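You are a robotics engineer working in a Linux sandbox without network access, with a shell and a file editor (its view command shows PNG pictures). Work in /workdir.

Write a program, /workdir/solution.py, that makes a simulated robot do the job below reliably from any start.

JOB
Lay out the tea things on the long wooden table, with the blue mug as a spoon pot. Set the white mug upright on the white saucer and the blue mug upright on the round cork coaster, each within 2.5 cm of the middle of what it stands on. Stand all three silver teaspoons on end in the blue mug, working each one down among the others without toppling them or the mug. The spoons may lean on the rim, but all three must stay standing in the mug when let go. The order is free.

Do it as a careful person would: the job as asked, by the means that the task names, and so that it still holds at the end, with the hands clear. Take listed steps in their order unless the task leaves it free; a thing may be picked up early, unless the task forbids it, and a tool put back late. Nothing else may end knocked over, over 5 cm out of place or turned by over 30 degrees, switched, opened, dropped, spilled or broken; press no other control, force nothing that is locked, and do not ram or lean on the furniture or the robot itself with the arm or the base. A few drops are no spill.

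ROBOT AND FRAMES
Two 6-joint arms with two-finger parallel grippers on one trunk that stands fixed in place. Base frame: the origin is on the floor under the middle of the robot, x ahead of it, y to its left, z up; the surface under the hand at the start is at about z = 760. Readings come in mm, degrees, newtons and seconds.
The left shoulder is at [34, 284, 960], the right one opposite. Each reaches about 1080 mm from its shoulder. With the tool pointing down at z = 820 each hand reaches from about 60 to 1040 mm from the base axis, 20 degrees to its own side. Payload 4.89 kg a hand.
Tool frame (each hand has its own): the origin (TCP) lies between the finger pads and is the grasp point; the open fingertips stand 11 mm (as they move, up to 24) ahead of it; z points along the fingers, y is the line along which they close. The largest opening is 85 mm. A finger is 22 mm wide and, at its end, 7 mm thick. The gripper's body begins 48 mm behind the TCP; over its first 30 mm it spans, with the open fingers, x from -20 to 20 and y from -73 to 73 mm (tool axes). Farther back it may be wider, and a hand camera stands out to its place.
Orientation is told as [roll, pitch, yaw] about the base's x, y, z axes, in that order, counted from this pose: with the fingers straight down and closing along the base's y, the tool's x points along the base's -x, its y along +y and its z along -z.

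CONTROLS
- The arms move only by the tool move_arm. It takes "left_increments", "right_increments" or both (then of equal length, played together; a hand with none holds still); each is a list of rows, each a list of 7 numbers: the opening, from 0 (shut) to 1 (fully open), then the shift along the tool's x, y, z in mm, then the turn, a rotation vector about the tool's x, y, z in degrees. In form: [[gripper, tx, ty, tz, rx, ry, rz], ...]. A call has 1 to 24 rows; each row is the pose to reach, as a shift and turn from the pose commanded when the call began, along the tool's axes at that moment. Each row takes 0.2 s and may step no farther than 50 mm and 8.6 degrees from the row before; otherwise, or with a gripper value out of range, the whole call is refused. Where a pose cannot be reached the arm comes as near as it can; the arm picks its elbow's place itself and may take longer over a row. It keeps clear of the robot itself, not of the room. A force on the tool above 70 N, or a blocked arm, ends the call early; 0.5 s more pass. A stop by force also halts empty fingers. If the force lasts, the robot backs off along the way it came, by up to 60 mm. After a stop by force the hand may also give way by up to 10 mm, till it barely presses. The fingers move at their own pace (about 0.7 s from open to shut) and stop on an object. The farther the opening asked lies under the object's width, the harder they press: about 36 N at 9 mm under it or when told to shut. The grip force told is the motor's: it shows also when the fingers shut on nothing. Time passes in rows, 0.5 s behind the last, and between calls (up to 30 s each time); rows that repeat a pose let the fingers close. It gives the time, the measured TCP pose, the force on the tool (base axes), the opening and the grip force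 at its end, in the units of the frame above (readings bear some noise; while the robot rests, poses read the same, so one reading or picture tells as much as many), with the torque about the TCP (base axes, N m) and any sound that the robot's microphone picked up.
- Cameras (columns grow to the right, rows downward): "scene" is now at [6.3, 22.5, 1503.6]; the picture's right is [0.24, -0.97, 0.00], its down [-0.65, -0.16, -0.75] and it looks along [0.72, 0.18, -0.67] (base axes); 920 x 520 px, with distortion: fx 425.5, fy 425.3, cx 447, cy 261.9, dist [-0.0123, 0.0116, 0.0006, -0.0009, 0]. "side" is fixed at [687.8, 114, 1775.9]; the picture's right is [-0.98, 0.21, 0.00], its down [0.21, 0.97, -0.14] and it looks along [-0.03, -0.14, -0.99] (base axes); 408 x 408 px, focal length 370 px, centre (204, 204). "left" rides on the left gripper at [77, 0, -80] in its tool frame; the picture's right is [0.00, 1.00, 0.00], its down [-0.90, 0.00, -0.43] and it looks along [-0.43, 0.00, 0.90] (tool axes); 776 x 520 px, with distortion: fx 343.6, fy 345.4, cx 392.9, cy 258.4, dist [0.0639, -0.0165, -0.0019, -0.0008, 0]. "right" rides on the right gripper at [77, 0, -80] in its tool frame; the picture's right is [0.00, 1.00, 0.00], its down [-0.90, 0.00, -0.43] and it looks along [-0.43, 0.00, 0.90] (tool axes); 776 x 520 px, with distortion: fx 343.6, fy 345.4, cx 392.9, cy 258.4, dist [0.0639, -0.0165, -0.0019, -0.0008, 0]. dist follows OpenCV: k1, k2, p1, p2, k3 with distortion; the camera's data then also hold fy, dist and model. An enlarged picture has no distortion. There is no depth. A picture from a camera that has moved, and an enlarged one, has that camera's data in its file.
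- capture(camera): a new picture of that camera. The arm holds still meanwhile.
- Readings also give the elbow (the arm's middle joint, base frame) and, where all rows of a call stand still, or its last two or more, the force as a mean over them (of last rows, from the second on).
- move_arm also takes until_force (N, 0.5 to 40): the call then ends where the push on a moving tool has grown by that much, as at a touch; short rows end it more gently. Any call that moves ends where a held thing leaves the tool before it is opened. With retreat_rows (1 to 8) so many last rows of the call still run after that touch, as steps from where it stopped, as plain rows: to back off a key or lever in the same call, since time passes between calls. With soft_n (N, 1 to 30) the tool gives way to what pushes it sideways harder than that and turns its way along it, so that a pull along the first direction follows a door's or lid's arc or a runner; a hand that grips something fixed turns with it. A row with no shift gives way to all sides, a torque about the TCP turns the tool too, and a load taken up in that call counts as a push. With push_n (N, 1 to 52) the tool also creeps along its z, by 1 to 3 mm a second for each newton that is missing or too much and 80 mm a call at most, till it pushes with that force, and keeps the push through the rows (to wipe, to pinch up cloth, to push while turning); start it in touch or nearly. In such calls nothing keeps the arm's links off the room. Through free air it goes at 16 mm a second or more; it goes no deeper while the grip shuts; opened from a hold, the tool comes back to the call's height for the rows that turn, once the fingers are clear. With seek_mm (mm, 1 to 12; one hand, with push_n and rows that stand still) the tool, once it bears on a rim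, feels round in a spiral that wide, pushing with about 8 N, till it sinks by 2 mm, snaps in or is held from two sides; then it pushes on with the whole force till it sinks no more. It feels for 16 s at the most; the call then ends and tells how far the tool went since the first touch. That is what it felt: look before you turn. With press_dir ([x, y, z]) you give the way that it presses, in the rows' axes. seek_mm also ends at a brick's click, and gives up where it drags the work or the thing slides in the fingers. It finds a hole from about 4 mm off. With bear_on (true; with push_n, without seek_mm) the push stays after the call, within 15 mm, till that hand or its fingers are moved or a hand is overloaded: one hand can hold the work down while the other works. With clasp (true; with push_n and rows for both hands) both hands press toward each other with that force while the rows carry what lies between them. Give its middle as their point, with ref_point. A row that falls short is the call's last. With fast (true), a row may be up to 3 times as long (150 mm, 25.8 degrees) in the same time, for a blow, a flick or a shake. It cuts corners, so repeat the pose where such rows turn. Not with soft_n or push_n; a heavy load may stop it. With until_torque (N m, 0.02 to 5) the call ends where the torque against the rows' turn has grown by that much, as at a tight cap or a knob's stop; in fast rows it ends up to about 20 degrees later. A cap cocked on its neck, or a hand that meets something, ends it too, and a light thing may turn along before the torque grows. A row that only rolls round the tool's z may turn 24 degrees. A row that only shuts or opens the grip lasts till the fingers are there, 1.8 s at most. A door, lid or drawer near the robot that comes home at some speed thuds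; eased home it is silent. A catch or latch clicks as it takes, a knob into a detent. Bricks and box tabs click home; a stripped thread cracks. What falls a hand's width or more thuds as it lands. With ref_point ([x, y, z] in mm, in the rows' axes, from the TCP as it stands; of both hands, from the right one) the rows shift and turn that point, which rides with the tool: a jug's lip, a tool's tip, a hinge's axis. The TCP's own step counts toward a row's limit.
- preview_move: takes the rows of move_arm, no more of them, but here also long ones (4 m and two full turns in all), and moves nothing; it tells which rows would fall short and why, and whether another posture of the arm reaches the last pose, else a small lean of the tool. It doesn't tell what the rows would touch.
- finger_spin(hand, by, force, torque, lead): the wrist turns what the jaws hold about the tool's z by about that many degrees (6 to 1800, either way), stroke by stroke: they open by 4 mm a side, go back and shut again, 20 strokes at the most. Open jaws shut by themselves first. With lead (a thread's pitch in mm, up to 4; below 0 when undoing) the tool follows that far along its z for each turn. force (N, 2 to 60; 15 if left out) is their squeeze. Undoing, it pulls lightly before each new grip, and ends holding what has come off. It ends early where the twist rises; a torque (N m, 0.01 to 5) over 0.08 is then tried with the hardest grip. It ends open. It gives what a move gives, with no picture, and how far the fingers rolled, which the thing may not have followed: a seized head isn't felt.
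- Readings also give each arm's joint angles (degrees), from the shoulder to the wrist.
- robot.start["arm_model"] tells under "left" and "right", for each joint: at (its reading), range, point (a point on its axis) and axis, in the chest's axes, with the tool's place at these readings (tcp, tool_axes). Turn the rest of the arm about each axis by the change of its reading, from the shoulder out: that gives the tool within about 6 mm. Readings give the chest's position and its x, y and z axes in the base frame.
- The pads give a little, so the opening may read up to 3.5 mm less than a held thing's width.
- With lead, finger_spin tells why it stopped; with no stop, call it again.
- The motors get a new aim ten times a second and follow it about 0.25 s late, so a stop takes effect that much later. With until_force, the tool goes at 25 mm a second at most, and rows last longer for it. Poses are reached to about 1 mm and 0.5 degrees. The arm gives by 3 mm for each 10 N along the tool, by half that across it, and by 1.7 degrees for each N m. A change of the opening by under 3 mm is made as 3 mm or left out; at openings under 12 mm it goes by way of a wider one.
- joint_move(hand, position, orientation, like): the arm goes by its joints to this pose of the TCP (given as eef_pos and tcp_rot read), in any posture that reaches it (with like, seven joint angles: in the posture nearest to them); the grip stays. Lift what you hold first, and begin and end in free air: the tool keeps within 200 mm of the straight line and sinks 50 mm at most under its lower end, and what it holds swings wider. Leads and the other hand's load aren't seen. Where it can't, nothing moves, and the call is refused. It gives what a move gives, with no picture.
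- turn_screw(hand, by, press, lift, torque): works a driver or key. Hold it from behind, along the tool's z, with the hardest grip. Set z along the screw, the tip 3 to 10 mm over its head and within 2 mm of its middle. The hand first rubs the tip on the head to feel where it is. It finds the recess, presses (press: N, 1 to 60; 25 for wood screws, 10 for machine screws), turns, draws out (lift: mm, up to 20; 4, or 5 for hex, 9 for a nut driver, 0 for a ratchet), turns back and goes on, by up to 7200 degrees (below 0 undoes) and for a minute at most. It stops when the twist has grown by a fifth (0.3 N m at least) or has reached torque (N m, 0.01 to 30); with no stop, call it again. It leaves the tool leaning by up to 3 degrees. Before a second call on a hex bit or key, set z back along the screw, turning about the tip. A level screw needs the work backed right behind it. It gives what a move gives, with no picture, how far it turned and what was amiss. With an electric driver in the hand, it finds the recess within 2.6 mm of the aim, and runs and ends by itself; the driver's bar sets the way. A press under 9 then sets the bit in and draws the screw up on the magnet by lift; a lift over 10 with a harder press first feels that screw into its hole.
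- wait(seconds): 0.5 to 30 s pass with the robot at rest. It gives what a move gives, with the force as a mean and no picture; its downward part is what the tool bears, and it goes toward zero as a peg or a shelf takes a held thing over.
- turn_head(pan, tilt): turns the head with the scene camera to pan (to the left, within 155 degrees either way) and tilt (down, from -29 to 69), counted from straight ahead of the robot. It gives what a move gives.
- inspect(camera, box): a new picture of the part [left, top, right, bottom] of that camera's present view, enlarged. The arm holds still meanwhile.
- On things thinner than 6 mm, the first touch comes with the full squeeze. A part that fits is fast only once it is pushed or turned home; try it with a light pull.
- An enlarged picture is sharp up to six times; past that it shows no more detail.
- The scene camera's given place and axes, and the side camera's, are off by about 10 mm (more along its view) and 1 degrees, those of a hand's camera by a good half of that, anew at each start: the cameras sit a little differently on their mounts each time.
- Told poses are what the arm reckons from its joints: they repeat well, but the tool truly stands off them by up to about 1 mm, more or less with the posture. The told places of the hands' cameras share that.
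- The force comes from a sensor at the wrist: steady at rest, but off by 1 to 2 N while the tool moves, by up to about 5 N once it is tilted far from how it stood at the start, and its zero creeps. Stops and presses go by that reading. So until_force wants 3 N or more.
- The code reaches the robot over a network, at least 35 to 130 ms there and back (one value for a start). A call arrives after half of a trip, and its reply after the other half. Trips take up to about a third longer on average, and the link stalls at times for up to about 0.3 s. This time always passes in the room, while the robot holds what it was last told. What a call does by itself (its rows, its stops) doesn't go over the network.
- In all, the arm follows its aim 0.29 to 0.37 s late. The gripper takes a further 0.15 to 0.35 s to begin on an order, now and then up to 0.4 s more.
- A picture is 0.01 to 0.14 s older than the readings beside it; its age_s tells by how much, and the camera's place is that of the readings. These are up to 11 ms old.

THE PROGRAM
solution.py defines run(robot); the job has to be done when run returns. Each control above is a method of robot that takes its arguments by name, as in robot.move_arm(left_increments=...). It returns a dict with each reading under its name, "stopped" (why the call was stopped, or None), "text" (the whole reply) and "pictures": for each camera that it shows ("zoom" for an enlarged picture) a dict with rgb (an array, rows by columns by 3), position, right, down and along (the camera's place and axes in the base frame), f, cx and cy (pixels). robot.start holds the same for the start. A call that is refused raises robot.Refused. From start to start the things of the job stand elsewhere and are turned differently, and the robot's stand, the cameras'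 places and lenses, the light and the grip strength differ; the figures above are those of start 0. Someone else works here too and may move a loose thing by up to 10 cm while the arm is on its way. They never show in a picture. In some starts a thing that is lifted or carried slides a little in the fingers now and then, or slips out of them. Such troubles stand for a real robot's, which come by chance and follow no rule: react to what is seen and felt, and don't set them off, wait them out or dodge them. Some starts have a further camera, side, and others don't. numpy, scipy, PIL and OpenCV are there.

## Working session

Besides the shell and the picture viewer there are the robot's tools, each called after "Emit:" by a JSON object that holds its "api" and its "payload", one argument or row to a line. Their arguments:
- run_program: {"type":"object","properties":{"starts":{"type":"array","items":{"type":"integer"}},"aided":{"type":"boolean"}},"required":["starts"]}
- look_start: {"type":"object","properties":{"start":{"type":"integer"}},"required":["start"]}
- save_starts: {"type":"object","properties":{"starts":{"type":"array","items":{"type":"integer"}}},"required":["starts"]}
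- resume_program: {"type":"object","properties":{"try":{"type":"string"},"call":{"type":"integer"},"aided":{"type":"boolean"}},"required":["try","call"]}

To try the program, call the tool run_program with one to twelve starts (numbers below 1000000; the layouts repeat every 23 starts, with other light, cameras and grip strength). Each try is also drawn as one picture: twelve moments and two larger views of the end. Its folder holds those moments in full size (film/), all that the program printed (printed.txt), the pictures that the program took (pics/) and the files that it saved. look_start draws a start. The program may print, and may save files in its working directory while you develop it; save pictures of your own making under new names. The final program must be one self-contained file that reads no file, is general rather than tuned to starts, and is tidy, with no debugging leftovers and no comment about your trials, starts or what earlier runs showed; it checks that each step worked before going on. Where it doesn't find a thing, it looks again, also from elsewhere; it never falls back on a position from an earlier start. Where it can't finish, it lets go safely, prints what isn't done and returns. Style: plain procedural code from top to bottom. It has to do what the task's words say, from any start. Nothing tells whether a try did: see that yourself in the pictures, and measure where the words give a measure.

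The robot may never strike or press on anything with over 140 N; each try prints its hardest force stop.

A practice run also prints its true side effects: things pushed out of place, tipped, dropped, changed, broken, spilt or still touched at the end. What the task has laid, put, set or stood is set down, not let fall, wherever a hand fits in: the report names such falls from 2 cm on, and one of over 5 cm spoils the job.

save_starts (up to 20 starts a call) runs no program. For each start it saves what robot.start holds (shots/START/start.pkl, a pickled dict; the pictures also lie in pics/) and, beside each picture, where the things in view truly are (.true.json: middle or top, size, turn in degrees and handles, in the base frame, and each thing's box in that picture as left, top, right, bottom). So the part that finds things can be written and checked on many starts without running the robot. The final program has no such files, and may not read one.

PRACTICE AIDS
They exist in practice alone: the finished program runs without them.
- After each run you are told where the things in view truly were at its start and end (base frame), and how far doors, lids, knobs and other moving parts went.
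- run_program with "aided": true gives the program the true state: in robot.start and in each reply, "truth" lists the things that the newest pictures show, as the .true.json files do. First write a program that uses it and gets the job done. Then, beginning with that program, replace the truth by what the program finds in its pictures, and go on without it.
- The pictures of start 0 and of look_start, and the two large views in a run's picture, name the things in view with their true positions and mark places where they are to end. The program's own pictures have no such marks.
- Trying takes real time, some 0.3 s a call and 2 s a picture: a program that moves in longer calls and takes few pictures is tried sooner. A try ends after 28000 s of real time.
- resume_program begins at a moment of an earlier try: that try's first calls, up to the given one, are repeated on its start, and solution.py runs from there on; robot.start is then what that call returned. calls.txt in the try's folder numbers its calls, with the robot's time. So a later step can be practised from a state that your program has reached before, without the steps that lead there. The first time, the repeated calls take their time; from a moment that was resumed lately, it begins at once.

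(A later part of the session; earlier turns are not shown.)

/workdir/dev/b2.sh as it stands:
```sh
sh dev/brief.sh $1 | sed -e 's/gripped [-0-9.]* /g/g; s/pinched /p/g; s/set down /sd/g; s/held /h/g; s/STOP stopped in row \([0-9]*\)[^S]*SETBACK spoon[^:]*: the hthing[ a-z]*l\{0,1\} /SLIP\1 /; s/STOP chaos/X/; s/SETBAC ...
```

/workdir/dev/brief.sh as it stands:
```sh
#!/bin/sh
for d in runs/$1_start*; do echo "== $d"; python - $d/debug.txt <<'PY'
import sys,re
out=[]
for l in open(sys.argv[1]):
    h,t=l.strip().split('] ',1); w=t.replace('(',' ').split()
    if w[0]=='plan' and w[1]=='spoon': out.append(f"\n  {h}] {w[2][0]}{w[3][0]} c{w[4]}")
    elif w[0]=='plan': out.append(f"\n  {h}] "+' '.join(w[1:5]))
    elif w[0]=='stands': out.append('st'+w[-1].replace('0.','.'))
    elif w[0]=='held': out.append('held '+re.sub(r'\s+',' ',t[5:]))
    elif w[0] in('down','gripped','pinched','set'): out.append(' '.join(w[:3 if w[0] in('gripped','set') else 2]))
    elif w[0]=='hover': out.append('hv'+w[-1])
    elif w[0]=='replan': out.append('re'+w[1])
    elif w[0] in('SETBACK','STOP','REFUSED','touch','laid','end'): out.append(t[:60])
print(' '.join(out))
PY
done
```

Emit:
{"api": "run_program", "payload": {
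  "starts": [112,113,114,115,116,117,118,119,120,121]
}}

```text
start 112: the program ran to its end; ended at 564 s after 254 calls; force stops 0; side effects: none; picture: runs/020_start112/film.png
truly, at the start (base frame, mm): mug middle [468.0, 30.0, 807.0], turned -120.0 degrees; saucer top [700.0, -165.0, 766.0], turned -90.0 degrees; mug middle [911.0, -115.0, 807.0], turned 110.0 degrees; coaster top [928.0, 51.0, 766.0], turned 1.0 degrees; teaspoon middle [825.0, 273.0, 767.0], turned 53.0 degrees; mug top [917.0, -132.0, 767.0], turned 110.0 degrees; teaspoon middle [632.0, 167.0, 767.0], turned -24.0 degrees; teaspoon middle [733.0, 351.0, 767.0], turned -94.0 degrees; lid middle [540.0, -290.0, 970.0], turned -80.0 degrees; water bottle middle [540.0, -290.0, 866.0], turned -80.0 degrees; tumbler middle [540.0, -160.0, 806.0], turned -90.0 degrees; saucer middle [700.0, -165.0, 770.0], turned -90.0 degrees; grey remote power key middle [589.0, 318.0, 783.0], slid to -0.0 (shut 0.0, open 1.0); grey remote fan key middle [569.0, 317.0, 783.0], slid to -0.0 (shut 0.0, open 1.0); grey remote mode key middle [590.0, 301.0, 783.0], slid to -0.0 (shut 0.0, open 1.0); grey remote swing key middle [570.0, 300.0, 783.0], slid to -0.0 (shut 0.0, open 1.0)
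truly, at the end (base frame, mm): mug middle [696.0, -179.0, 814.0], turned -107.0 degrees; saucer top [700.0, -165.0, 766.0], turned -90.0 degrees; mug middle [941.0, 74.0, 813.0], turned 50.0 degrees; coaster top [928.0, 51.0, 766.0], turned 1.0 degrees; teaspoon middle [941.0, 44.0, 835.0], turned 96.0 degrees; mug top [929.0, 60.0, 773.0], turned 50.0 degrees; teaspoon middle [932.0, 38.0, 838.0], turned 126.0 degrees; teaspoon middle [951.0, 42.0, 841.0], turned 135.0 degrees; air conditioner switch rocker middle [350.0, -565.0, 1103.0], turned to 7.0 degrees (shut -7.0, open 7.0); lid middle [540.0, -290.0, 970.0], turned -80.0 degrees; water bottle middle [540.0, -290.0, 866.0], turned -80.0 degrees; kettle base plug middle [580.0, -568.0, 930.0], turned 180.0 degrees; room thermometer middle [306.0, 400.0, 802.0], turned -90.0 degrees
truly, parts that move: grey remote power key slides from 0 (shut) to 1 (open) mm: -0 at the start, -0 to -0 on the way, -0 at the end; grey remote fan key slides from 0 (shut) to 1 (open) mm: -0 at the start, -0 to -0 on the way, -0 at the end; grey remote mode key slides from 0 (shut) to 1 (open) mm: -0 at the start, -0 to -0 on the way, -0 at the end; grey remote swing key slides from 0 (shut) to 1 (open) mm: -0 at the start, -0 to -0 on the way, -0 at the end; kettle lid turns from 0 (shut) to 82 (open) degrees: -0 at the start, -0 to -0 on the way, -0 at the end; kettle switch turns from 0 (shut) to 14 (open) degrees: 0 at the start, 0 to 0 on the way, 0 at the end; grey remote timer key slides from 0 (shut) to 1 (open) mm: -0 at the start, -0 to -0 on the way, -0 at the end; grey remote turbo key slides from 0 (shut) to 1 (open) mm: -0 at the start, -0 to -0 on the way, -0 at the end
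The tea things are laid out.

start 113: the program ran to its end; ended at 960 s after 442 calls; force stops 0; side effects: none; picture: runs/020_start113/film.png
truly, at the start (base frame, mm): mug middle [499.0, -45.0, 807.0], turned -120.0 degrees; saucer top [700.0, -215.0, 766.0], turned -90.0 degrees; mug middle [870.0, -160.0, 807.0], turned 110.0 degrees; coaster top [896.0, 25.0, 766.0], turned -39.0 degrees; teaspoon middle [890.0, 222.0, 767.0], turned -90.0 degrees; mug top [876.0, -177.0, 767.0], turned 110.0 degrees; teaspoon middle [600.0, 23.0, 767.0], turned 84.0 degrees; teaspoon middle [762.0, 240.0, 767.0], turned -154.0 degrees; lid middle [540.0, -340.0, 970.0], turned -80.0 degrees; water bottle middle [540.0, -340.0, 866.0], turned -80.0 degrees; tumbler middle [540.0, -210.0, 806.0], turned -90.0 degrees; grey remote light key middle [551.0, 231.0, 783.0], slid to -0.0 (shut 0.0, open 1.0); grey remote minus key middle [570.0, 232.0, 783.0], slid to -0.0 (shut 0.0, open 1.0); grey remote turbo key middle [551.0, 249.0, 783.0], slid to -0.0 (shut 0.0, open 1.0); grey remote plus key middle [590.0, 233.0, 783.0], slid to -0.0 (shut 0.0, open 1.0); grey remote swing key middle [570.0, 250.0, 783.0], slid to -0.0 (shut 0.0, open 1.0)
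truly, at the end (base frame, mm): mug middle [696.0, -231.0, 814.0], turned -109.0 degrees; saucer top [700.0, -215.0, 766.0], turned -90.0 degrees; mug middle [903.0, 40.0, 813.0], turned 55.0 degrees; coaster top [896.0, 25.0, 766.0], turned -39.0 degrees; teaspoon middle [896.0, 7.0, 835.0], turned 135.0 degrees; mug top [893.0, 26.0, 773.0], turned 55.0 degrees; teaspoon middle [913.0, 5.0, 841.0], turned 132.0 degrees; teaspoon middle [917.0, 23.0, 838.0], turned 168.0 degrees; lid middle [540.0, -340.0, 970.0], turned -80.0 degrees; air conditioner switch rocker middle [350.0, -615.0, 1103.0], turned to 7.0 degrees (shut -7.0, open 7.0); water bottle middle [540.0, -340.0, 866.0], turned -80.0 degrees; room thermometer middle [306.0, 350.0, 802.0], turned -90.0 degrees; kettle base plug middle [580.0, -618.0, 930.0], turned 180.0 degrees
truly, parts that move: grey remote light key slides from 0 (shut) to 1 (open) mm: -0 at the start, -0 to -0 on the way, -0 at the end; grey remote minus key slides from 0 (shut) to 1 (open) mm: -0 at the start, -0 to -0 on the way, -0 at the end; grey remote turbo key slides from 0 (shut) to 1 (open) mm: -0 at the start, -0 to -0 on the way, -0 at the end; grey remote plus key slides from 0 (shut) to 1 (open) mm: -0 at the start, -0 to -0 on the way, -0 at the end; grey remote swing key slides from 0 (shut) to 1 (open) mm: -0 at the start, -0 to -0 on the way, -0 at the end; kettle lid turns from 0 (shut) to 82 (open) degrees: -0 at the start, -0 to -0 on the way, -0 at the end; kettle switch turns from 0 (shut) to 14 (open) degrees: 0 at the start, 0 to 0 on the way, 0 at the end; air conditioner switch rocker turns from -7 (shut) to 7 (open) degrees: 7 at the start, 7 to 7 on the way, 7 at the end
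The tea things are laid out.

start 114: the program ran to its end; ended at 441 s after 205 calls; force stops 0; side effects: none; picture: runs/020_start114/film.png
truly, at the start (base frame, mm): mug middle [572.0, -55.0, 807.0], turned -120.0 degrees; saucer top [750.0, -215.0, 766.0], turned -90.0 degrees; mug middle [918.0, -210.0, 807.0], turned 110.0 degrees; coaster top [950.0, 38.0, 766.0], turned -20.0 degrees; teaspoon middle [940.0, 222.0, 767.0], turned -90.0 degrees; mug top [924.0, -227.0, 767.0], turned 110.0 degrees; teaspoon middle [630.0, 60.0, 767.0], turned -4.0 degrees; teaspoon middle [794.0, 244.0, 767.0], turned -178.0 degrees; lid middle [590.0, -340.0, 970.0], turned -80.0 degrees; water bottle middle [590.0, -340.0, 866.0], turned -80.0 degrees; grey remote light key middle [601.0, 231.0, 783.0], slid to -0.0 (shut 0.0, open 1.0); grey remote turbo key middle [601.0, 249.0, 783.0], slid to -0.0 (shut 0.0, open 1.0); grey remote minus key middle [620.0, 232.0, 783.0], slid to -0.0 (shut 0.0, open 1.0); grey remote timer key middle [600.0, 266.0, 783.0], slid to -0.0 (shut 0.0, open 1.0); grey remote swing key middle [620.0, 250.0, 783.0], slid to -0.0 (shut 0.0, open 1.0); grey remote fan key middle [619.0, 267.0, 783.0], slid to -0.0 (shut 0.0, open 1.0)
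truly, at the end (base frame, mm): mug middle [745.0, -231.0, 814.0], turned -107.0 degrees; saucer top [750.0, -215.0, 766.0], turned -90.0 degrees; mug middle [940.0, 20.0, 813.0], turned -127.0 degrees; coaster top [950.0, 38.0, 766.0], turned -20.0 degrees; teaspoon middle [969.0, 28.0, 834.0], turned 124.0 degrees; mug top [951.0, 34.0, 773.0], turned -127.0 degrees; teaspoon middle [970.0, 13.0, 840.0], turned 130.0 degrees; teaspoon middle [955.0, 14.0, 836.0], turned 107.0 degrees; lid middle [590.0, -340.0, 970.0], turned -80.0 degrees; water bottle middle [590.0, -340.0, 866.0], turned -80.0 degrees; room thermometer middle [356.0, 350.0, 802.0], turned -90.0 degrees; kettle base plug middle [630.0, -618.0, 930.0], turned 180.0 degrees
truly, parts that move: grey remote light key slides from 0 (shut) to 1 (open) mm: -0 at the start, -0 to -0 on the way, -0 at the end; grey remote turbo key slides from 0 (shut) to 1 (open) mm: -0 at the start, -0 to -0 on the way, -0 at the end; grey remote minus key slides from 0 (shut) to 1 (open) mm: -0 at the start, -0 to -0 on the way, -0 at the end; grey remote timer key slides from 0 (shut) to 1 (open) mm: -0 at the start, -0 to -0 on the way, -0 at the end; grey remote swing key slides from 0 (shut) to 1 (open) mm: -0 at the start, -0 to -0 on the way, -0 at the end; grey remote fan key slides from 0 (shut) to 1 (open) mm: -0 at the start, -0 to -0 on the way, -0 at the end; kettle lid turns from 0 (shut) to 82 (open) degrees: -0 at the start, -0 to -0 on the way, -0 at the end; air conditioner switch rocker turns from -7 (shut) to 7 (open) degrees: 7 at the start, 7 to 7 on the way, 7 at the end
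The tea things are laid out.

start 115: the program ran to its end; ended at 419 s after 202 calls; force stops 0; side effects: none; picture: runs/020_start115/film.png
truly, at the start (base frame, mm): mug middle [547.0, -42.0, 807.0], turned -120.0 degrees; saucer top [700.0, -215.0, 766.0], turned -90.0 degrees; mug middle [870.0, -160.0, 807.0], turned 110.0 degrees; coaster top [907.0, -6.0, 766.0], turned -70.0 degrees; teaspoon middle [890.0, 222.0, 767.0], turned -90.0 degrees; mug top [876.0, -177.0, 767.0], turned 110.0 degrees; teaspoon middle [580.0, 60.0, 767.0], turned -4.0 degrees; teaspoon middle [763.0, 305.0, 767.0], turned -155.0 degrees; lid middle [540.0, -340.0, 970.0], turned -80.0 degrees; water bottle middle [540.0, -340.0, 866.0], turned -80.0 degrees; tumbler middle [540.0, -210.0, 806.0], turned -90.0 degrees; grey remote power key middle [589.0, 268.0, 783.0], slid to -0.0 (shut 0.0, open 1.0); grey remote fan key middle [569.0, 267.0, 783.0], slid to -0.0 (shut 0.0, open 1.0); grey remote mode key middle [590.0, 251.0, 783.0], slid to -0.0 (shut 0.0, open 1.0); triple-a battery middle [613.0, 373.0, 769.0], turned -92.0 degrees; grey remote timer key middle [550.0, 266.0, 783.0], slid to -0.0 (shut 0.0, open 1.0)
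truly, at the end (base frame, mm): mug middle [697.0, -230.0, 814.0], turned -111.0 degrees; saucer top [700.0, -215.0, 766.0], turned -90.0 degrees; mug middle [915.0, 9.0, 813.0], turned 56.0 degrees; coaster top [907.0, -6.0, 766.0], turned -70.0 degrees; teaspoon middle [913.0, -15.0, 831.0], turned 96.0 degrees; mug top [905.0, -6.0, 773.0], turned 56.0 degrees; teaspoon middle [924.0, -27.0, 841.0], turned 129.0 degrees; teaspoon middle [926.0, -16.0, 838.0], turned 154.0 degrees; lid middle [540.0, -340.0, 970.0], turned -80.0 degrees; air conditioner switch rocker middle [350.0, -615.0, 1103.0], turned to 7.0 degrees (shut -7.0, open 7.0); water bottle middle [540.0, -340.0, 866.0], turned -80.0 degrees; room thermometer middle [306.0, 350.0, 802.0], turned -90.0 degrees; kettle base plug middle [580.0, -618.0, 930.0], turned 180.0 degrees
truly, parts that move: grey remote power key slides from 0 (shut) to 1 (open) mm: -0 at the start, -0 to -0 on the way, -0 at the end; grey remote fan key slides from 0 (shut) to 1 (open) mm: -0 at the start, -0 to -0 on the way, -0 at the end; grey remote mode key slides from 0 (shut) to 1 (open) mm: -0 at the start, -0 to -0 on the way, -0 at the end; grey remote timer key slides from 0 (shut) to 1 (open) mm: -0 at the start, -0 to -0 on the way, -0 at the end; kettle lid turns from 0 (shut) to 82 (open) degrees: -0 at the start, -0 to -0 on the way, -0 at the end; air conditioner switch rocker turns from -7 (shut) to 7 (open) degrees: 7 at the start, 7 to 7 on the way, 7 at the end; grey remote light key slides from 0 (shut) to 1 (open) mm: -0 at the start, -0 to -0 on the way, -0 at the end; grey remote turbo key slides from 0 (shut) to 1 (open) mm: -0 at the start, -0 to -0 on the way, -0 at the end
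The tea things are laid out.

start 116: the program ran to its end; ended at 447 s after 206 calls; force stops 0; side effects: none; picture: runs/020_start116/film.png
truly, at the start (base frame, mm): mug middle [505.0, -104.0, 807.0], turned -120.0 degrees; saucer top [700.0, -265.0, 766.0], turned -90.0 degrees; mug middle [891.0, -264.0, 807.0], turned 110.0 degrees; coaster top [883.0, -52.0, 766.0], turned 20.0 degrees; teaspoon middle [881.0, 101.0, 767.0], turned -6.0 degrees; mug top [897.0, -281.0, 767.0], turned 110.0 degrees; teaspoon middle [662.0, -1.0, 767.0], turned -81.0 degrees; teaspoon middle [741.0, 239.0, 767.0], turned -92.0 degrees; lid middle [540.0, -390.0, 970.0], turned -80.0 degrees; water bottle middle [540.0, -390.0, 866.0], turned -80.0 degrees; tumbler middle [540.0, -260.0, 806.0], turned -90.0 degrees; grey remote power key middle [589.0, 219.0, 783.0], slid to -0.0 (shut 0.0, open 1.0); grey remote mode key middle [589.0, 201.0, 783.0], slid to -0.0 (shut 0.0, open 1.0); grey remote fan key middle [569.0, 218.0, 783.0], slid to -0.0 (shut 0.0, open 1.0); grey remote plus key middle [590.0, 183.0, 783.0], slid to -0.0 (shut 0.0, open 1.0); grey remote swing key middle [570.0, 200.0, 783.0], slid to -0.0 (shut 0.0, open 1.0)
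truly, at the end (base frame, mm): mug middle [695.0, -280.0, 814.0], turned -111.0 degrees; saucer top [700.0, -265.0, 766.0], turned -90.0 degrees; mug middle [899.0, -45.0, 813.0], turned 25.0 degrees; coaster top [883.0, -52.0, 766.0], turned 20.0 degrees; teaspoon middle [901.0, -47.0, 835.0], turned -165.0 degrees; mug top [883.0, -53.0, 773.0], turned 25.0 degrees; teaspoon middle [907.0, -55.0, 838.0], turned 158.0 degrees; teaspoon middle [901.0, -74.0, 840.0], turned 125.0 degrees; lid middle [540.0, -390.0, 970.0], turned -80.0 degrees; water bottle middle [540.0, -390.0, 866.0], turned -80.0 degrees; room thermometer middle [306.0, 300.0, 802.0], turned -90.0 degrees; tumbler middle [540.0, -260.0, 806.0], turned -90.0 degrees; kettle base plug middle [580.0, -668.0, 930.0], turned -180.0 degrees
truly, parts that move: grey remote power key slides from 0 (shut) to 1 (open) mm: -0 at the start, -0 to -0 on the way, -0 at the end; grey remote mode key slides from 0 (shut) to 1 (open) mm: -0 at the start, -0 to -0 on the way, -0 at the end; grey remote fan key slides from 0 (shut) to 1 (open) mm: -0 at the start, -0 to -0 on the way, -0 at the end; grey remote plus key slides from 0 (shut) to 1 (open) mm: -0 at the start, -0 to -0 on the way, -0 at the end; grey remote swing key slides from 0 (shut) to 1 (open) mm: -0 at the start, -0 to -0 on the way, -0 at the end; kettle lid turns from 0 (shut) to 82 (open) degrees: -0 at the start, -0 to -0 on the way, -0 at the end; kettle switch turns from 0 (shut) to 14 (open) degrees: 0 at the start, 0 to 0 on the way, 0 at the end; air conditioner switch rocker turns from -7 (shut) to 7 (open) degrees: 7 at the start, 7 to 7 on the way, 7 at the end
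The tea things are laid out.

start 117: the program ran to its end; ended at 440 s after 205 calls; force stops 0; side effects: none; picture: runs/020_start117/film.png
truly, at the start (base frame, mm): mug middle [534.0, -72.0, 807.0], turned -120.0 degrees; saucer top [700.0, -215.0, 766.0], turned -90.0 degrees; mug middle [889.0, -217.0, 807.0], turned 110.0 degrees; coaster top [920.0, -8.0, 766.0], turned 113.0 degrees; teaspoon middle [890.0, 222.0, 767.0], turned -90.0 degrees; mug top [895.0, -234.0, 767.0], turned 110.0 degrees; teaspoon middle [659.0, 98.0, 767.0], turned -170.0 degrees; teaspoon middle [804.0, 241.0, 767.0], turned -111.0 degrees; lid middle [540.0, -340.0, 970.0], turned -80.0 degrees; kettle lid middle [810.0, -396.0, 975.0], turned to -0.0 degrees (shut 0.0, open 82.0); water bottle middle [540.0, -340.0, 866.0], turned -80.0 degrees; saucer middle [700.0, -215.0, 770.0], turned -90.0 degrees; kettle middle [810.0, -424.0, 874.0], turned -90.0 degrees; tumbler middle [540.0, -210.0, 806.0], turned -90.0 degrees; kettle switch middle [713.0, -448.0, 798.0], turned to 0.0 degrees (shut 0.0, open 14.0); grey remote mode key middle [590.0, 251.0, 783.0], slid to -0.0 (shut 0.0, open 1.0)
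truly, at the end (base frame, mm): mug middle [697.0, -232.0, 814.0], turned -109.0 degrees; saucer top [700.0, -215.0, 766.0], turned -90.0 degrees; mug middle [942.0, -2.0, 813.0], turned 19.0 degrees; coaster top [920.0, -8.0, 766.0], turned 113.0 degrees; teaspoon middle [922.0, -25.0, 834.0], turned 91.0 degrees; mug top [925.0, -8.0, 773.0], turned 19.0 degrees; teaspoon middle [944.0, -29.0, 841.0], turned 123.0 degrees; teaspoon middle [932.0, -30.0, 838.0], turned 113.0 degrees; lid middle [540.0, -340.0, 970.0], turned -80.0 degrees; water bottle middle [540.0, -340.0, 866.0], turned -80.0 degrees; room thermometer middle [306.0, 350.0, 802.0], turned -90.0 degrees; kettle base plug middle [580.0, -618.0, 930.0], turned 180.0 degrees
truly, parts that move: kettle lid turns from 0 (shut) to 82 (open) degrees: -0 at the start, -0 to -0 on the way, -0 at the end; kettle switch turns from 0 (shut) to 14 (open) degrees: 0 at the start, 0 to 0 on the way, 0 at the end; grey remote mode key slides from 0 (shut) to 1 (open) mm: -0 at the start, -0 to -0 on the way, -0 at the end; air conditioner switch rocker turns from -7 (shut) to 7 (open) degrees: 7 at the start, 7 to 7 on the way, 7 at the end; grey remote light key slides from 0 (shut) to 1 (open) mm: -0 at the start, -0 to -0 on the way, -0 at the end; grey remote turbo key slides from 0 (shut) to 1 (open) mm: -0 at the start, -0 to -0 on the way, -0 at the end; grey remote minus key slides from 0 (shut) to 1 (open) mm: -0 at the start, -0 to -0 on the way, -0 at the end; grey remote timer key slides from 0 (shut) to 1 (open) mm: -0 at the start, -0 to -0 on the way, -0 at the end
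The tea things are laid out.

start 118: the program ran to its end; ended at 549 s after 253 calls; force stops 0; side effects: none; picture: runs/020_start118/film.png
truly, at the start (base frame, mm): mug middle [512.0, -23.0, 807.0], turned -120.0 degrees; saucer top [700.0, -165.0, 766.0], turned -90.0 degrees; mug middle [871.0, -137.0, 807.0], turned 110.0 degrees; coaster top [864.0, 48.0, 766.0], turned 9.0 degrees; teaspoon middle [890.0, 272.0, 767.0], turned -90.0 degrees; mug top [877.0, -154.0, 767.0], turned 110.0 degrees; teaspoon middle [656.0, 167.0, 767.0], turned 15.0 degrees; teaspoon middle [782.0, 294.0, 767.0], turned -177.0 degrees; lid middle [540.0, -290.0, 970.0], turned -80.0 degrees; water bottle middle [540.0, -290.0, 866.0], turned -80.0 degrees; tumbler middle [540.0, -160.0, 806.0], turned -90.0 degrees; grey remote mode key middle [590.0, 301.0, 783.0], slid to -0.0 (shut 0.0, open 1.0); grey remote power key middle [589.0, 318.0, 783.0], slid to -0.0 (shut 0.0, open 1.0); grey remote plus key middle [590.0, 283.0, 783.0], slid to -0.0 (shut 0.0, open 1.0); grey remote swing key middle [570.0, 300.0, 783.0], slid to -0.0 (shut 0.0, open 1.0); grey remote fan key middle [569.0, 317.0, 783.0], slid to -0.0 (shut 0.0, open 1.0)
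truly, at the end (base frame, mm): mug middle [696.0, -180.0, 814.0], turned -110.0 degrees; saucer top [700.0, -165.0, 766.0], turned -90.0 degrees; mug middle [874.0, 63.0, 813.0], turned 59.0 degrees; coaster top [864.0, 48.0, 766.0], turned 9.0 degrees; teaspoon middle [877.0, 29.0, 838.0], turned 120.0 degrees; mug top [865.0, 48.0, 773.0], turned 59.0 degrees; teaspoon middle [884.0, 30.0, 840.0], turned 136.0 degrees; teaspoon middle [885.0, 50.0, 836.0], turned 167.0 degrees; air conditioner switch rocker middle [350.0, -565.0, 1103.0], turned to 7.0 degrees (shut -7.0, open 7.0); lid middle [540.0, -290.0, 970.0], turned -80.0 degrees; water bottle middle [540.0, -290.0, 866.0], turned -80.0 degrees; kettle base plug middle [580.0, -568.0, 930.0], turned 180.0 degrees; room thermometer middle [306.0, 400.0, 802.0], turned -90.0 degrees
truly, parts that move: grey remote mode key slides from 0 (shut) to 1 (open) mm: -0 at the start, -0 to -0 on the way, -0 at the end; grey remote power key slides from 0 (shut) to 1 (open) mm: -0 at the start, -0 to -0 on the way, -0 at the end; grey remote plus key slides from 0 (shut) to 1 (open) mm: -0 at the start, -0 to -0 on the way, -0 at the end; grey remote swing key slides from 0 (shut) to 1 (open) mm: -0 at the start, -0 to -0 on the way, -0 at the end; grey remote fan key slides from 0 (shut) to 1 (open) mm: -0 at the start, -0 to -0 on the way, -0 at the end; kettle lid turns from 0 (shut) to 82 (open) degrees: -0 at the start, -0 to -0 on the way, -0 at the end; kettle switch turns from 0 (shut) to 14 (open) degrees: 0 at the start, 0 to 0 on the way, 0 at the end; air conditioner switch rocker turns from -7 (shut) to 7 (open) degrees: 7 at the start, 7 to 7 on the way, 7 at the end
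The tea things are laid out.

start 119: the program ran to its end; ended at 540 s after 243 calls; force stops 0; side effects: none; picture: runs/020_start119/film.png
truly, at the start (base frame, mm): mug middle [453.0, 69.0, 807.0], turned -120.0 degrees; saucer top [700.0, -165.0, 766.0], turned -90.0 degrees; mug middle [878.0, -143.0, 807.0], turned 110.0 degrees; coaster top [872.0, 105.0, 766.0], turned -13.0 degrees; teaspoon middle [870.0, 263.0, 767.0], turned -124.0 degrees; mug top [884.0, -160.0, 767.0], turned 110.0 degrees; teaspoon middle [717.0, 210.0, 767.0], turned -79.0 degrees; teaspoon middle [780.0, 272.0, 767.0], turned -90.0 degrees; lid middle [540.0, -290.0, 970.0], turned -80.0 degrees; water bottle middle [540.0, -290.0, 866.0], turned -80.0 degrees; tumbler middle [540.0, -160.0, 806.0], turned -90.0 degrees; saucer middle [700.0, -165.0, 770.0], turned -90.0 degrees; kettle lid middle [810.0, -346.0, 975.0], turned to -0.0 degrees (shut 0.0, open 82.0); tea bag middle [750.0, -31.0, 768.0]; tea bag tray middle [750.0, 0.0, 770.0], turned -92.0 degrees; grey remote minus key middle [570.0, 282.0, 783.0], slid to -0.0 (shut 0.0, open 1.0)
truly, at the end (base frame, mm): mug middle [696.0, -180.0, 814.0], turned -105.0 degrees; saucer top [700.0, -165.0, 766.0], turned -90.0 degrees; mug middle [882.0, 118.0, 813.0], turned 45.0 degrees; coaster top [872.0, 105.0, 766.0], turned -13.0 degrees; teaspoon middle [887.0, 98.0, 836.0], turned 145.0 degrees; mug top [870.0, 106.0, 773.0], turned 45.0 degrees; teaspoon middle [887.0, 89.0, 838.0], turned 134.0 degrees; teaspoon middle [883.0, 80.0, 841.0], turned 116.0 degrees; air conditioner switch rocker middle [350.0, -565.0, 1103.0], turned to 7.0 degrees (shut -7.0, open 7.0); lid middle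 [540.0, -290.0, 970.0], turned -80.0 degrees; water bottle middle [540.0, -290.0, 866.0], turned -80.0 degrees; kettle base plug middle [580.0, -568.0, 930.0], turned 180.0 degrees; room thermometer middle [306.0, 400.0, 802.0], turned -90.0 degrees; grey remote timer key middle [550.0, 316.0, 783.0], slid to -0.0 (shut 0.0, open 1.0); grey remote turbo key middle [551.0, 299.0, 783.0], slid to -0.0 (shut 0.0, open 1.0)
truly, parts that move: kettle lid turns from 0 (shut) to 82 (open) degrees: -0 at the start, -0 to -0 on the way, -0 at the end; grey remote minus key slides from 0 (shut) to 1 (open) mm: -0 at the start, -0 to -0 on the way, -0 at the end; grey remote timer key slides from 0 (shut) to 1 (open) mm: -0 at the start, -0 to -0 on the way, -0 at the end; grey remote turbo key slides from 0 (shut) to 1 (open) mm: -0 at the start, -0 to -0 on the way, -0 at the end; grey remote light key slides from 0 (shut) to 1 (open) mm: -0 at the start, -0 to -0 on the way, -0 at the end; air conditioner switch rocker turns from -7 (shut) to 7 (open) degrees: 7 at the start, 7 to 7 on the way, 7 at the end; grey remote plus key slides from 0 (shut) to 1 (open) mm: -0 at the start, -0 to -0 on the way, -0 at the end; grey remote mode key slides from 0 (shut) to 1 (open) mm: -0 at the start, -0 to -0 on the way, -0 at the end
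The tea things are laid out.

start 120: the program ran to its end; ended at 521 s after 242 calls; force stops 0; side effects: none; picture: runs/020_start120/film.png
truly, at the start (base frame, mm): mug middle [556.0, -45.0, 807.0], turned -120.0 degrees; saucer top [750.0, -215.0, 766.0], turned -90.0 degrees; mug middle [926.0, -184.0, 807.0], turned 110.0 degrees; coaster top [940.0, -4.0, 766.0], turned 164.0 degrees; teaspoon middle [940.0, 222.0, 767.0], turned -90.0 degrees; mug top [932.0, -201.0, 767.0], turned 110.0 degrees; teaspoon middle [630.0, 60.0, 767.0], turned -4.0 degrees; teaspoon middle [791.0, 266.0, 767.0], turned 160.0 degrees; lid middle [590.0, -340.0, 970.0], turned -80.0 degrees; water bottle middle [590.0, -340.0, 866.0], turned -80.0 degrees; tumbler middle [590.0, -210.0, 806.0], turned -90.0 degrees; grey remote light key middle [601.0, 231.0, 783.0], slid to -0.0 (shut 0.0, open 1.0); grey remote turbo key middle [601.0, 249.0, 783.0], slid to -0.0 (shut 0.0, open 1.0); grey remote timer key middle [600.0, 266.0, 783.0], slid to -0.0 (shut 0.0, open 1.0); grey remote minus key middle [620.0, 232.0, 783.0], slid to -0.0 (shut 0.0, open 1.0); grey remote swing key middle [620.0, 250.0, 783.0], slid to -0.0 (shut 0.0, open 1.0)
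truly, at the end (base frame, mm): mug middle [738.0, -226.0, 814.0], turned -139.0 degrees; saucer top [750.0, -215.0, 766.0], turned -90.0 degrees; mug middle [923.0, -12.0, 813.0], turned -163.0 degrees; coaster top [940.0, -4.0, 766.0], turned 164.0 degrees; teaspoon middle [959.0, -3.0, 836.0], turned -177.0 degrees; mug top [940.0, -7.0, 773.0], turned -163.0 degrees; teaspoon middle [958.0, -28.0, 840.0], turned 136.0 degrees; teaspoon middle [964.0, -10.0, 838.0], turned 169.0 degrees; air conditioner switch rocker middle [400.0, -615.0, 1103.0], turned to 7.0 degrees (shut -7.0, open 7.0); lid middle [590.0, -340.0, 970.0], turned -80.0 degrees; water bottle middle [590.0, -340.0, 866.0], turned -80.0 degrees; room thermometer middle [356.0, 350.0, 802.0], turned -90.0 degrees; kettle base plug middle [630.0, -618.0, 930.0], turned 180.0 degrees
truly, parts that move: grey remote light key slides from 0 (shut) to 1 (open) mm: -0 at the start, -0 to -0 on the way, -0 at the end; grey remote turbo key slides from 0 (shut) to 1 (open) mm: -0 at the start, -0 to -0 on the way, -0 at the end; grey remote timer key slides from 0 (shut) to 1 (open) mm: -0 at the start, -0 to -0 on the way, -0 at the end; grey remote minus key slides from 0 (shut) to 1 (open) mm: -0 at the start, -0 to -0 on the way, -0 at the end; grey remote swing key slides from 0 (shut) to 1 (open) mm: -0 at the start, -0 to -0 on the way, -0 at the end; kettle lid turns from 0 (shut) to 82 (open) degrees: -0 at the start, -0 to -0 on the way, -0 at the end; kettle switch turns from 0 (shut) to 14 (open) degrees: 0 at the start, 0 to 0 on the way, 0 at the end; air conditioner switch rocker turns from -7 (shut) to 7 (open) degrees: 7 at the start, 7 to 7 on the way, 7 at the end
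The tea things are laid out.

start 121: the program ran to its end; ended at 536 s after 255 calls; force stops 0; side effects: none; picture: runs/020_start121/film.png
truly, at the start (base frame, mm): mug middle [595.0, -111.0, 807.0], turned -120.0 degrees; saucer top [750.0, -265.0, 766.0], turned -90.0 degrees; mug middle [910.0, -239.0, 807.0], turned 110.0 degrees; coaster top [946.0, -20.0, 766.0], turned -115.0 degrees; teaspoon middle [935.0, 245.0, 767.0], turned -53.0 degrees; mug top [916.0, -256.0, 767.0], turned 110.0 degrees; teaspoon middle [630.0, 10.0, 767.0], turned -4.0 degrees; teaspoon middle [796.0, 217.0, 767.0], turned 136.0 degrees; lid middle [590.0, -390.0, 970.0], turned -80.0 degrees; water bottle middle [590.0, -390.0, 866.0], turned -80.0 degrees; tumbler middle [590.0, -260.0, 806.0], turned -90.0 degrees; grey remote turbo key middle [601.0, 199.0, 783.0], slid to -0.0 (shut 0.0, open 1.0); grey remote timer key middle [600.0, 216.0, 783.0], slid to -0.0 (shut 0.0, open 1.0); grey remote light key middle [601.0, 181.0, 783.0], slid to -0.0 (shut 0.0, open 1.0); grey remote swing key middle [620.0, 200.0, 783.0], slid to -0.0 (shut 0.0, open 1.0); grey remote fan key middle [619.0, 217.0, 783.0], slid to -0.0 (shut 0.0, open 1.0)
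truly, at the end (base frame, mm): mug middle [741.0, -279.0, 814.0], turned -118.0 degrees; saucer top [750.0, -265.0, 766.0], turned -90.0 degrees; mug middle [933.0, -2.0, 813.0], turned 120.0 degrees; coaster top [946.0, -20.0, 766.0], turned -115.0 degrees; teaspoon middle [958.0, -26.0, 836.0], turned 161.0 degrees; mug top [942.0, -17.0, 773.0], turned 120.0 degrees; teaspoon middle [963.0, -35.0, 840.0], turned 143.0 degrees; teaspoon middle [965.0, -19.0, 837.0], turned 162.0 degrees; lid middle [590.0, -390.0, 970.0], turned -80.0 degrees; air conditioner switch rocker middle [400.0, -665.0, 1103.0], turned to 7.0 degrees (shut -7.0, open 7.0); water bottle middle [590.0, -390.0, 866.0], turned -80.0 degrees; room thermometer middle [356.0, 300.0, 802.0], turned -90.0 degrees
truly, parts that move: grey remote turbo key slides from 0 (shut) to 1 (open) mm: -0 at the start, -0 to -0 on the way, -0 at the end; grey remote timer key slides from 0 (shut) to 1 (open) mm: -0 at the start, -0 to -0 on the way, -0 at the end; grey remote light key slides from 0 (shut) to 1 (open) mm: -0 at the start, -0 to -0 on the way, -0 at the end; grey remote swing key slides from 0 (shut) to 1 (open) mm: -0 at the start, -0 to -0 on the way, -0 at the end; grey remote fan key slides from 0 (shut) to 1 (open) mm: -0 at the start, -0 to -0 on the way, -0 at the end; kettle lid turns from 0 (shut) to 82 (open) degrees: -0 at the start, -0 to -0 on the way, -0 at the end; air conditioner switch rocker turns from -7 (shut) to 7 (open) degrees: 7 at the start, 7 to 7 on the way, 7 at the end; grey remote plus key slides from 0 (shut) to 1 (open) mm: -0 at the start, -0 to -0 on the way, -0 at the end
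The tea things are laid out.
```

```bash
cd /workdir; sh dev/b2.sh 020 210
```

```text
== runs/020_start112

 [33 51.0 p14] white mug left 2.03 p6.30 sd3.21 
 [55 118.6 p23] blue mug right 7.15 p8.10 sd5.04 
 [77 158.0 p33] l- c3.73 hv0.82 g0.00 SB 
 [120 238.8 p50] l1 c3.91 hv0.57 g8.50 h8.50 0.24 [ 0.9 -0.6 0.1] re3.69 down 0.09 st.63 
 [149 317.5 p62] l- c4.40 hv0.75 g8.10 h3.00 0.28 [ 2.7 12.9 -1.1] re5.37 down 0.04 st.60 st.52 
 [177 379.4 p72] l1 c6.05 hv0.77 g8.50 h8.50 0.30 [-0.4 0.3 0.9] re6.04 down 0.05 st.51 st.40 st.22 st.36 st.35 st.11 st.74 st.73 st.38 end 1060.97
== runs/020_start113

 [33 47.4 p14] white mug right 2.18 p5.00 sd0.81 
 [53 105.3 p24] blue mug right 3.94 p6.50 sd0.37 
 [74 137.0 p34] l1 c4.50 hv0.86 g0.00 SB 
 [117 218.8 p50] l1 c3.97 hv0.82 g8.30 SLIP4 
 [160 314.5 p67] l1 c4.01 hv0.86 g8.30 h7.90 0.28 [-0.4 -0.8 5.5] re3.49 down -0.49 st.60 
 [188 396.9 p78] l1 c4.38 hv0.83 g7.90 SLIP4 st.57 
 [240 516.3 p100] l1 c4.24 hv0.82 g8.30 h7.90 0.17 [ 0.3 -1.2 -0.3] re3.73 down 0.01 st.56 st.60 
 [269 574.3 p112] l- c7.48 hv0.83 g8.30 SLIP4 st.58 st.57 
 [320 685.1 p134] l1 c7.99 hv0.63 g7.90 SLIP12 st.58 st.39 
 [372 798.9 p156] l1 c5.79 hv0.71 g7.90 h2.90 0.19 [-0.6 12.9 1.5] re5.50 down -0.35 st.49 st.48 st.24 st.56 st.48 st.31 end 1576.26
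== runs/020_start114

 [33 49.5 p14] white mug right 2.26 p6.30 sd1.31 
 [53 108.5 p24] blue mug right 9.13 p8.10 sd0.80 
 [76 147.1 p34] l- c3.95 hv0.80 g8.10 h8.10 0.24 [0.1 1.3 4. ] re3.29 down 0.07 st.63 
 [105 209.0 p45] l1 c8.93 hv0.83 g8.40 h8.40 0.28 [-0. 1.1 3.2] re7.99 down 0.05 st.67 st.47 
 [135 272.9 p57] l1 c7.55 hv0.59 g8.10 h8.10 0.29 [-1.8 1.4 0.9] re6.22 down 0.02 st.66 st.54 st.50 st.63 st.58 st.37 end 876.02
== runs/020_start115

 [33 49.5 p14] white mug right 2.17 p6.30 sd5.67 
 [52 107.3 p23] blue mug right 3.93 p6.90 sd-0.13 
 [73 138.8 p33] l- c3.85 hv0.84 g8.20 h7.90 0.25 [ 0.9 -0.5 1.5] re3.55 down -0.46 st.54 
 [103 203.2 p44] l1 c6.19 hv0.79 g8.20 h7.90 0.23 [-2.8 -0.8 4.5] re6.19 down 0.24 st.56 st.52 
 [132 258.2 p56] l- c8.04 hv0.78 g7.90 h7.90 0.21 [-0.7 -1.8 0.5] re7.39 down 0.27 st.57 st.53 st.47 st.66 st.62 st.49 end 847.68
== runs/020_start116

 [33 50.5 p14] white mug right 2.17 p5.50 sd0.91 
 [53 108.8 p24] blue mug right 3.98 p5.90 sd0.46 
 [75 144.1 p34] l1 c3.85 hv0.61 g8.60 h8.60 0.22 [ 1. -1.8 -1. ] re3.62 down -0.46 st.61 
 [106 210.7 p46] l1 c4.48 hv0.74 g8.60 h8.60 0.18 [-1. -1.8 0.4] re4.06 down 0.20 st.61 st.55 
 [136 278.1 p58] l- c6.02 hv0.80 g8.60 h8.60 0.19 [-1.9 0.1 1.2] re5.58 down -0.17 st.69 st.67 st.54 st.72 st.71 st.54 end 866.54
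== runs/020_start117

 [33 49.9 p14] white mug right 2.32 p5.50 sd0.61 
 [53 108.0 p24] blue mug right 6.12 p6.80 sd1.26 
 [75 142.7 p34] l- c3.73 hv0.92 g8.00 h8.00 0.27 [-0.2 -0.8 0.5] re3.68 down 0.14 st.52 
 [106 211.2 p45] l1 c4.19 hv0.74 g8.50 h8.50 0.28 [ 2.3 0.1 -0.1] re4.06 down -0.20 st.59 st.47 
 [136 273.4 p57] l- c6.17 hv0.80 g8.50 h8.50 0.28 [ 0.3 -0.8 5. ] re5.89 down 0.10 st.61 st.50 st.18 st.69 st.55 st.34 end 863.39
== runs/020_start118

 [33 49.7 p14] white mug right 2.18 p5.80 sd1.01 
 [53 108.3 p24] blue mug right 4.64 p7.00 sd-0.51 
 [74 142.5 p34] l1 c4.41 hv0.82 g8.30 h8.30 0.19 [ 0.4 0.5 -0.3] re3.76 down -0.13 st.52 
 [104 203.4 p46] l- c4.24 hv0.82 g8.30 h8.30 0.21 [-1.2 -1.8 1.5] re4.06 down -0.21 st.54 st.42 
 [134 270.0 p57] l1 c11.47 hv0.86 g0.00 SB st.57 st.27 
 [184 386.7 p79] l1 c6.92 hv0.85 g8.00 h8.00 0.17 [-1. -1.5 0. ] re6.53 down 0.79 st.61 st.65 st.24 st.48 st.70 st.22 end 1038.60
== runs/020_start119

 [33 51.0 p14] white mug left 1.98 p6.20 sd1.01 
 [55 117.9 p23] blue mug right 6.50 SB blue mug None 
 [93 192.3 p40] blue mug left 5.31 p7.00 sd0.91 
 [113 245.9 p50] l1 c4.56 hv0.61 g8.60 h8.60 0.24 [-1.6 -1.5 2.4] re3.85 down -0.37 st.51 
 [144 310.3 p62] l- c4.26 hv0.73 g8.60 h8.60 0.25 [-0.2 -0. 0.4] re3.88 down -0.30 st.57 st.52 
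 [173 376.5 p73] l1 c5.10 hv0.71 g8.60 h8.60 0.25 [2.1 1.8 2.2] re4.62 down -0.66 st.72 st.44 st.41 st.72 st.54 st.26 end 999.36
== runs/020_start120

 [33 49.8 p14] white mug right 2.24 SB white mug None 
 [70 144.3 p31] white mug right 2.43 p6.50 sd0.92 
 [90 200.2 p41] blue mug right 7.09 p6.80 sd0.36 
 [112 236.0 p51] l1 c4.64 hv0.87 g8.40 h8.40 0.26 [-0.4 0.7 -0.7] re3.64 down -0.43 st.57 
 [143 298.8 p63] l1 c4.37 hv0.86 g8.00 h8.00 0.14 [-2.6 0.9 1.1] re3.93 down 0.72 st.79 st.46 
 [172 356.9 p75] l1 c5.46 hv0.61 g8.40 h8.40 0.21 [-0.3 0. 1.1] re4.79 down 0.06 st.79 st.58 st.41 st.78 st.55 st.51 end 994.53
== runs/020_start121

 [33 48.7 p14] white mug right 2.24 p6.40 sd0.37 
 [53 105.0 p24] blue mug right 6.11 p7.20 sd-0.13 
 [74 137.5 p34] l1 c4.51 hv0.88 g8.40 h8.40 0.20 [ 4.2 -1. 0.5] re3.06 down 0.57 st.65 
 [105 203.3 p45] l1 c4.42 hv0.81 g8.40 h8.40 0.26 [-0.7 -0. -0.1] re4.16 down 0.06 st.63 st.51 
 [134 258.0 p57] l- c5.80 hv0.85 g8.40 SLIP9 st.81 st.63 
 [185 376.4 p78] l1 c5.02 hv0.66 g8.40 h8.40 0.16 [ 1.2 -1.8 1.8] re4.88 down -0.63 st.76 st.46 st.48 st.81 st.57 st.40 end 1038.67
```

View /workdir/runs/020_start113/film.png

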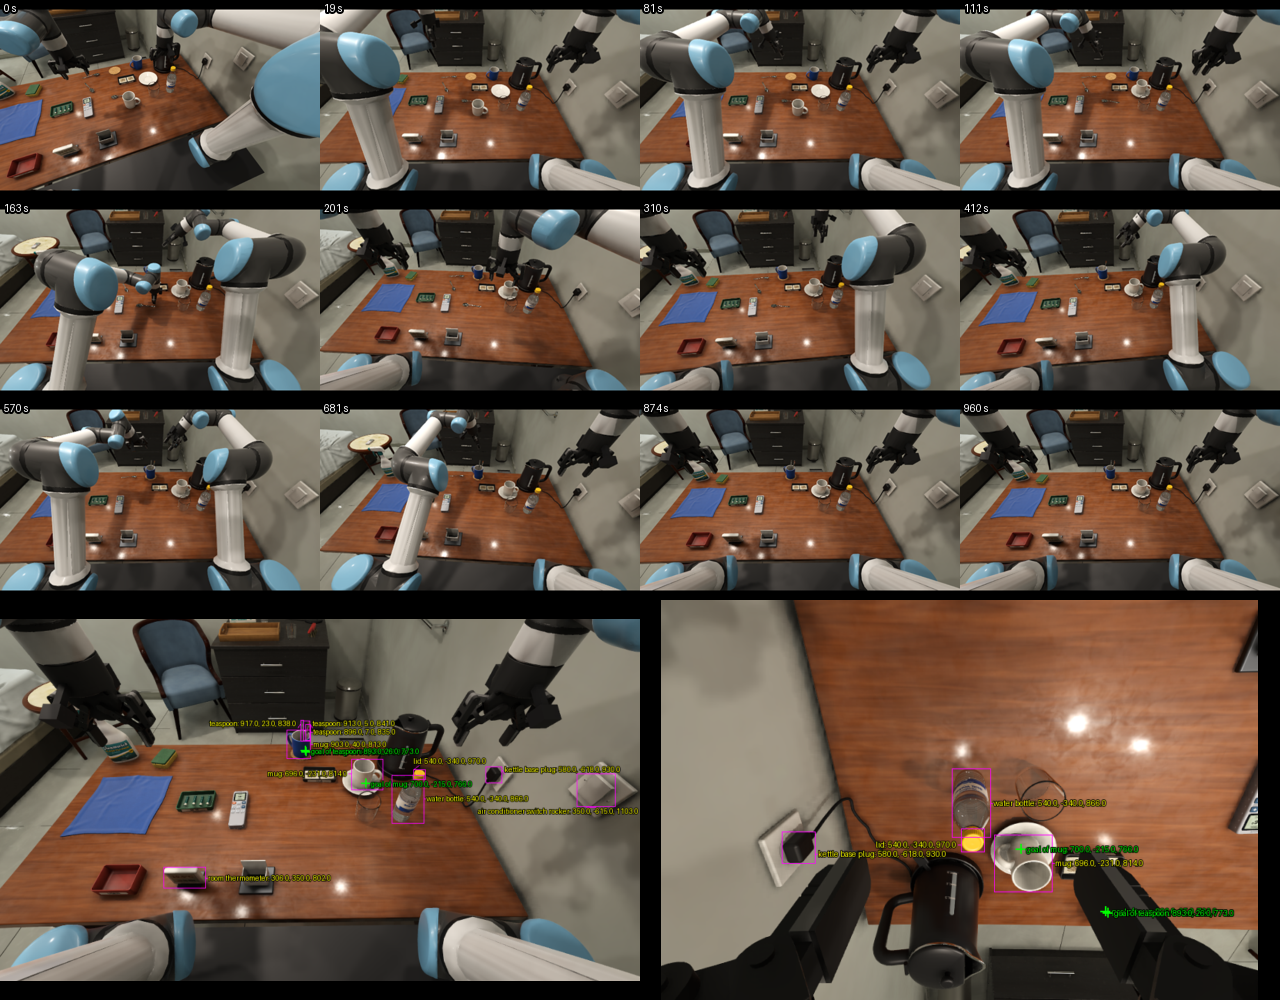

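```bash
cd /workdir && for s in 112 113 118; do echo == $s; grep " spoon \[\|gripped\|SETBACK\|hover" runs/020_start$s/debug.txt | grep -v " spoon \[.* 0\.[0-4][0-9] 0\.[0-2]" | cut -c1-110 | head -${N:-16}; done
```

```text
== 112
[33 51.0 p14] spoon [631.5 167.2 760. ] -24.00 0.70 0.57
[33 51.0 p14] spoon [824.3 274.  760. ] 52.00 0.70 0.54
[33 51.0 p14] spoon [732.  352.5 760. ] -92.00 0.54 0.44
[33 51.0 p14] spoon [967.8 153.8 760. ] 92.00 0.34 0.34
[83 174.4 p36] hover [ 0.1 -0.6  0. ] 0.00 0.82
[87 183.3 p36] gripped -0.10 0.00
[87 183.3 p36] SETBACK spoon None
[120 238.8 p50] spoon [561.  110.5 760. ] -20.00 0.74 0.58
[120 238.8 p50] spoon [824.6 274.3 760. ] 52.00 0.73 0.55
[120 238.8 p50] spoon [731.9 352.7 760. ] -92.00 0.59 0.44
[125 274.1 p53] hover [ 1.5 -0.4  0. ] 0.30 0.57
[129 283.0 p53] gripped -0.10 8.50
[154 333.1 p64] hover [ 0.2 -0.4  0. ] 0.20 0.75
[158 342.1 p64] gripped -0.10 8.10
[183 397.6 p75] hover [-1.1 -1.   0. ] 0.30 0.77
[187 406.4 p75] gripped -0.10 8.50
== 113
[33 47.4 p14] spoon [599.4  22.1 760. ] 84.00 0.81 0.67
[33 47.4 p14] spoon [888.4 222.5 760. ] -88.00 0.75 0.60
[33 47.4 p14] spoon [760.7 240.2 760. ] -152.00 0.66 0.55
[80 157.5 p36] hover [-0.8 -0.4  0. ] 0.00 0.86
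[84 165.7 p36] gripped 0.00 0.00
[84 165.7 p36] SETBACK spoon None
[117 218.8 p50] spoon [557.8  57.5 760. ] 88.00 0.77 0.59
[117 218.8 p50] spoon [888.5 222.8 760. ] -84.00 0.74 0.58
[117 218.8 p50] spoon [760.8 240.1 760. ] -152.00 0.67 0.57
[122 253.4 p53] hover [-0.3 -1.2  0. ] -0.80 0.82
[126 261.9 p53] gripped -0.20 8.30
[127 263.4 p53] SETBACK spoon stopped in row 4 (left hand): the held thing left the tool; the commanded pose i
[160 314.5 p67] spoon [888.1 222.7 760. ] -88.00 0.75 0.59
[160 314.5 p67] spoon [560.9  51.2 760. ] 84.00 0.74 0.67
[160 314.5 p67] spoon [760.8 240.1 760. ] -152.00 0.64 0.52
[164 351.6 p69] hover [-0.5 -0.5  0. ] 0.00 0.86
== 118
[33 49.7 p14] spoon [888.3 273.8 760. ] -84.00 0.75 0.60
[33 49.7 p14] spoon [654.8 167.6 760. ] 16.00 0.73 0.58
[33 49.7 p14] spoon [780.6 295.6 760. ] -180.00 0.67 0.56
[80 159.5 p37] hover [-0.3 -0.1  0. ] -0.30 0.82
[84 168.5 p37] gripped 0.10 8.30
[110 218.3 p49] hover [ 0.  -0.9  0. ] 0.00 0.82
[114 227.5 p49] gripped 0.10 8.30
[140 288.2 p60] hover [ 0.4 -1.2  0. ] -0.50 0.86
[144 296.9 p60] gripped 0.00 0.00
[144 296.9 p60] SETBACK spoon None
[177 353.0 p74] spoon [855.9 265.8 760. ] -180.00 0.69 0.57
[190 404.1 p82] hover [ 1.  -1.6  0. ] 0.30 0.85
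[194 413.1 p82] gripped 0.00 8.00
```

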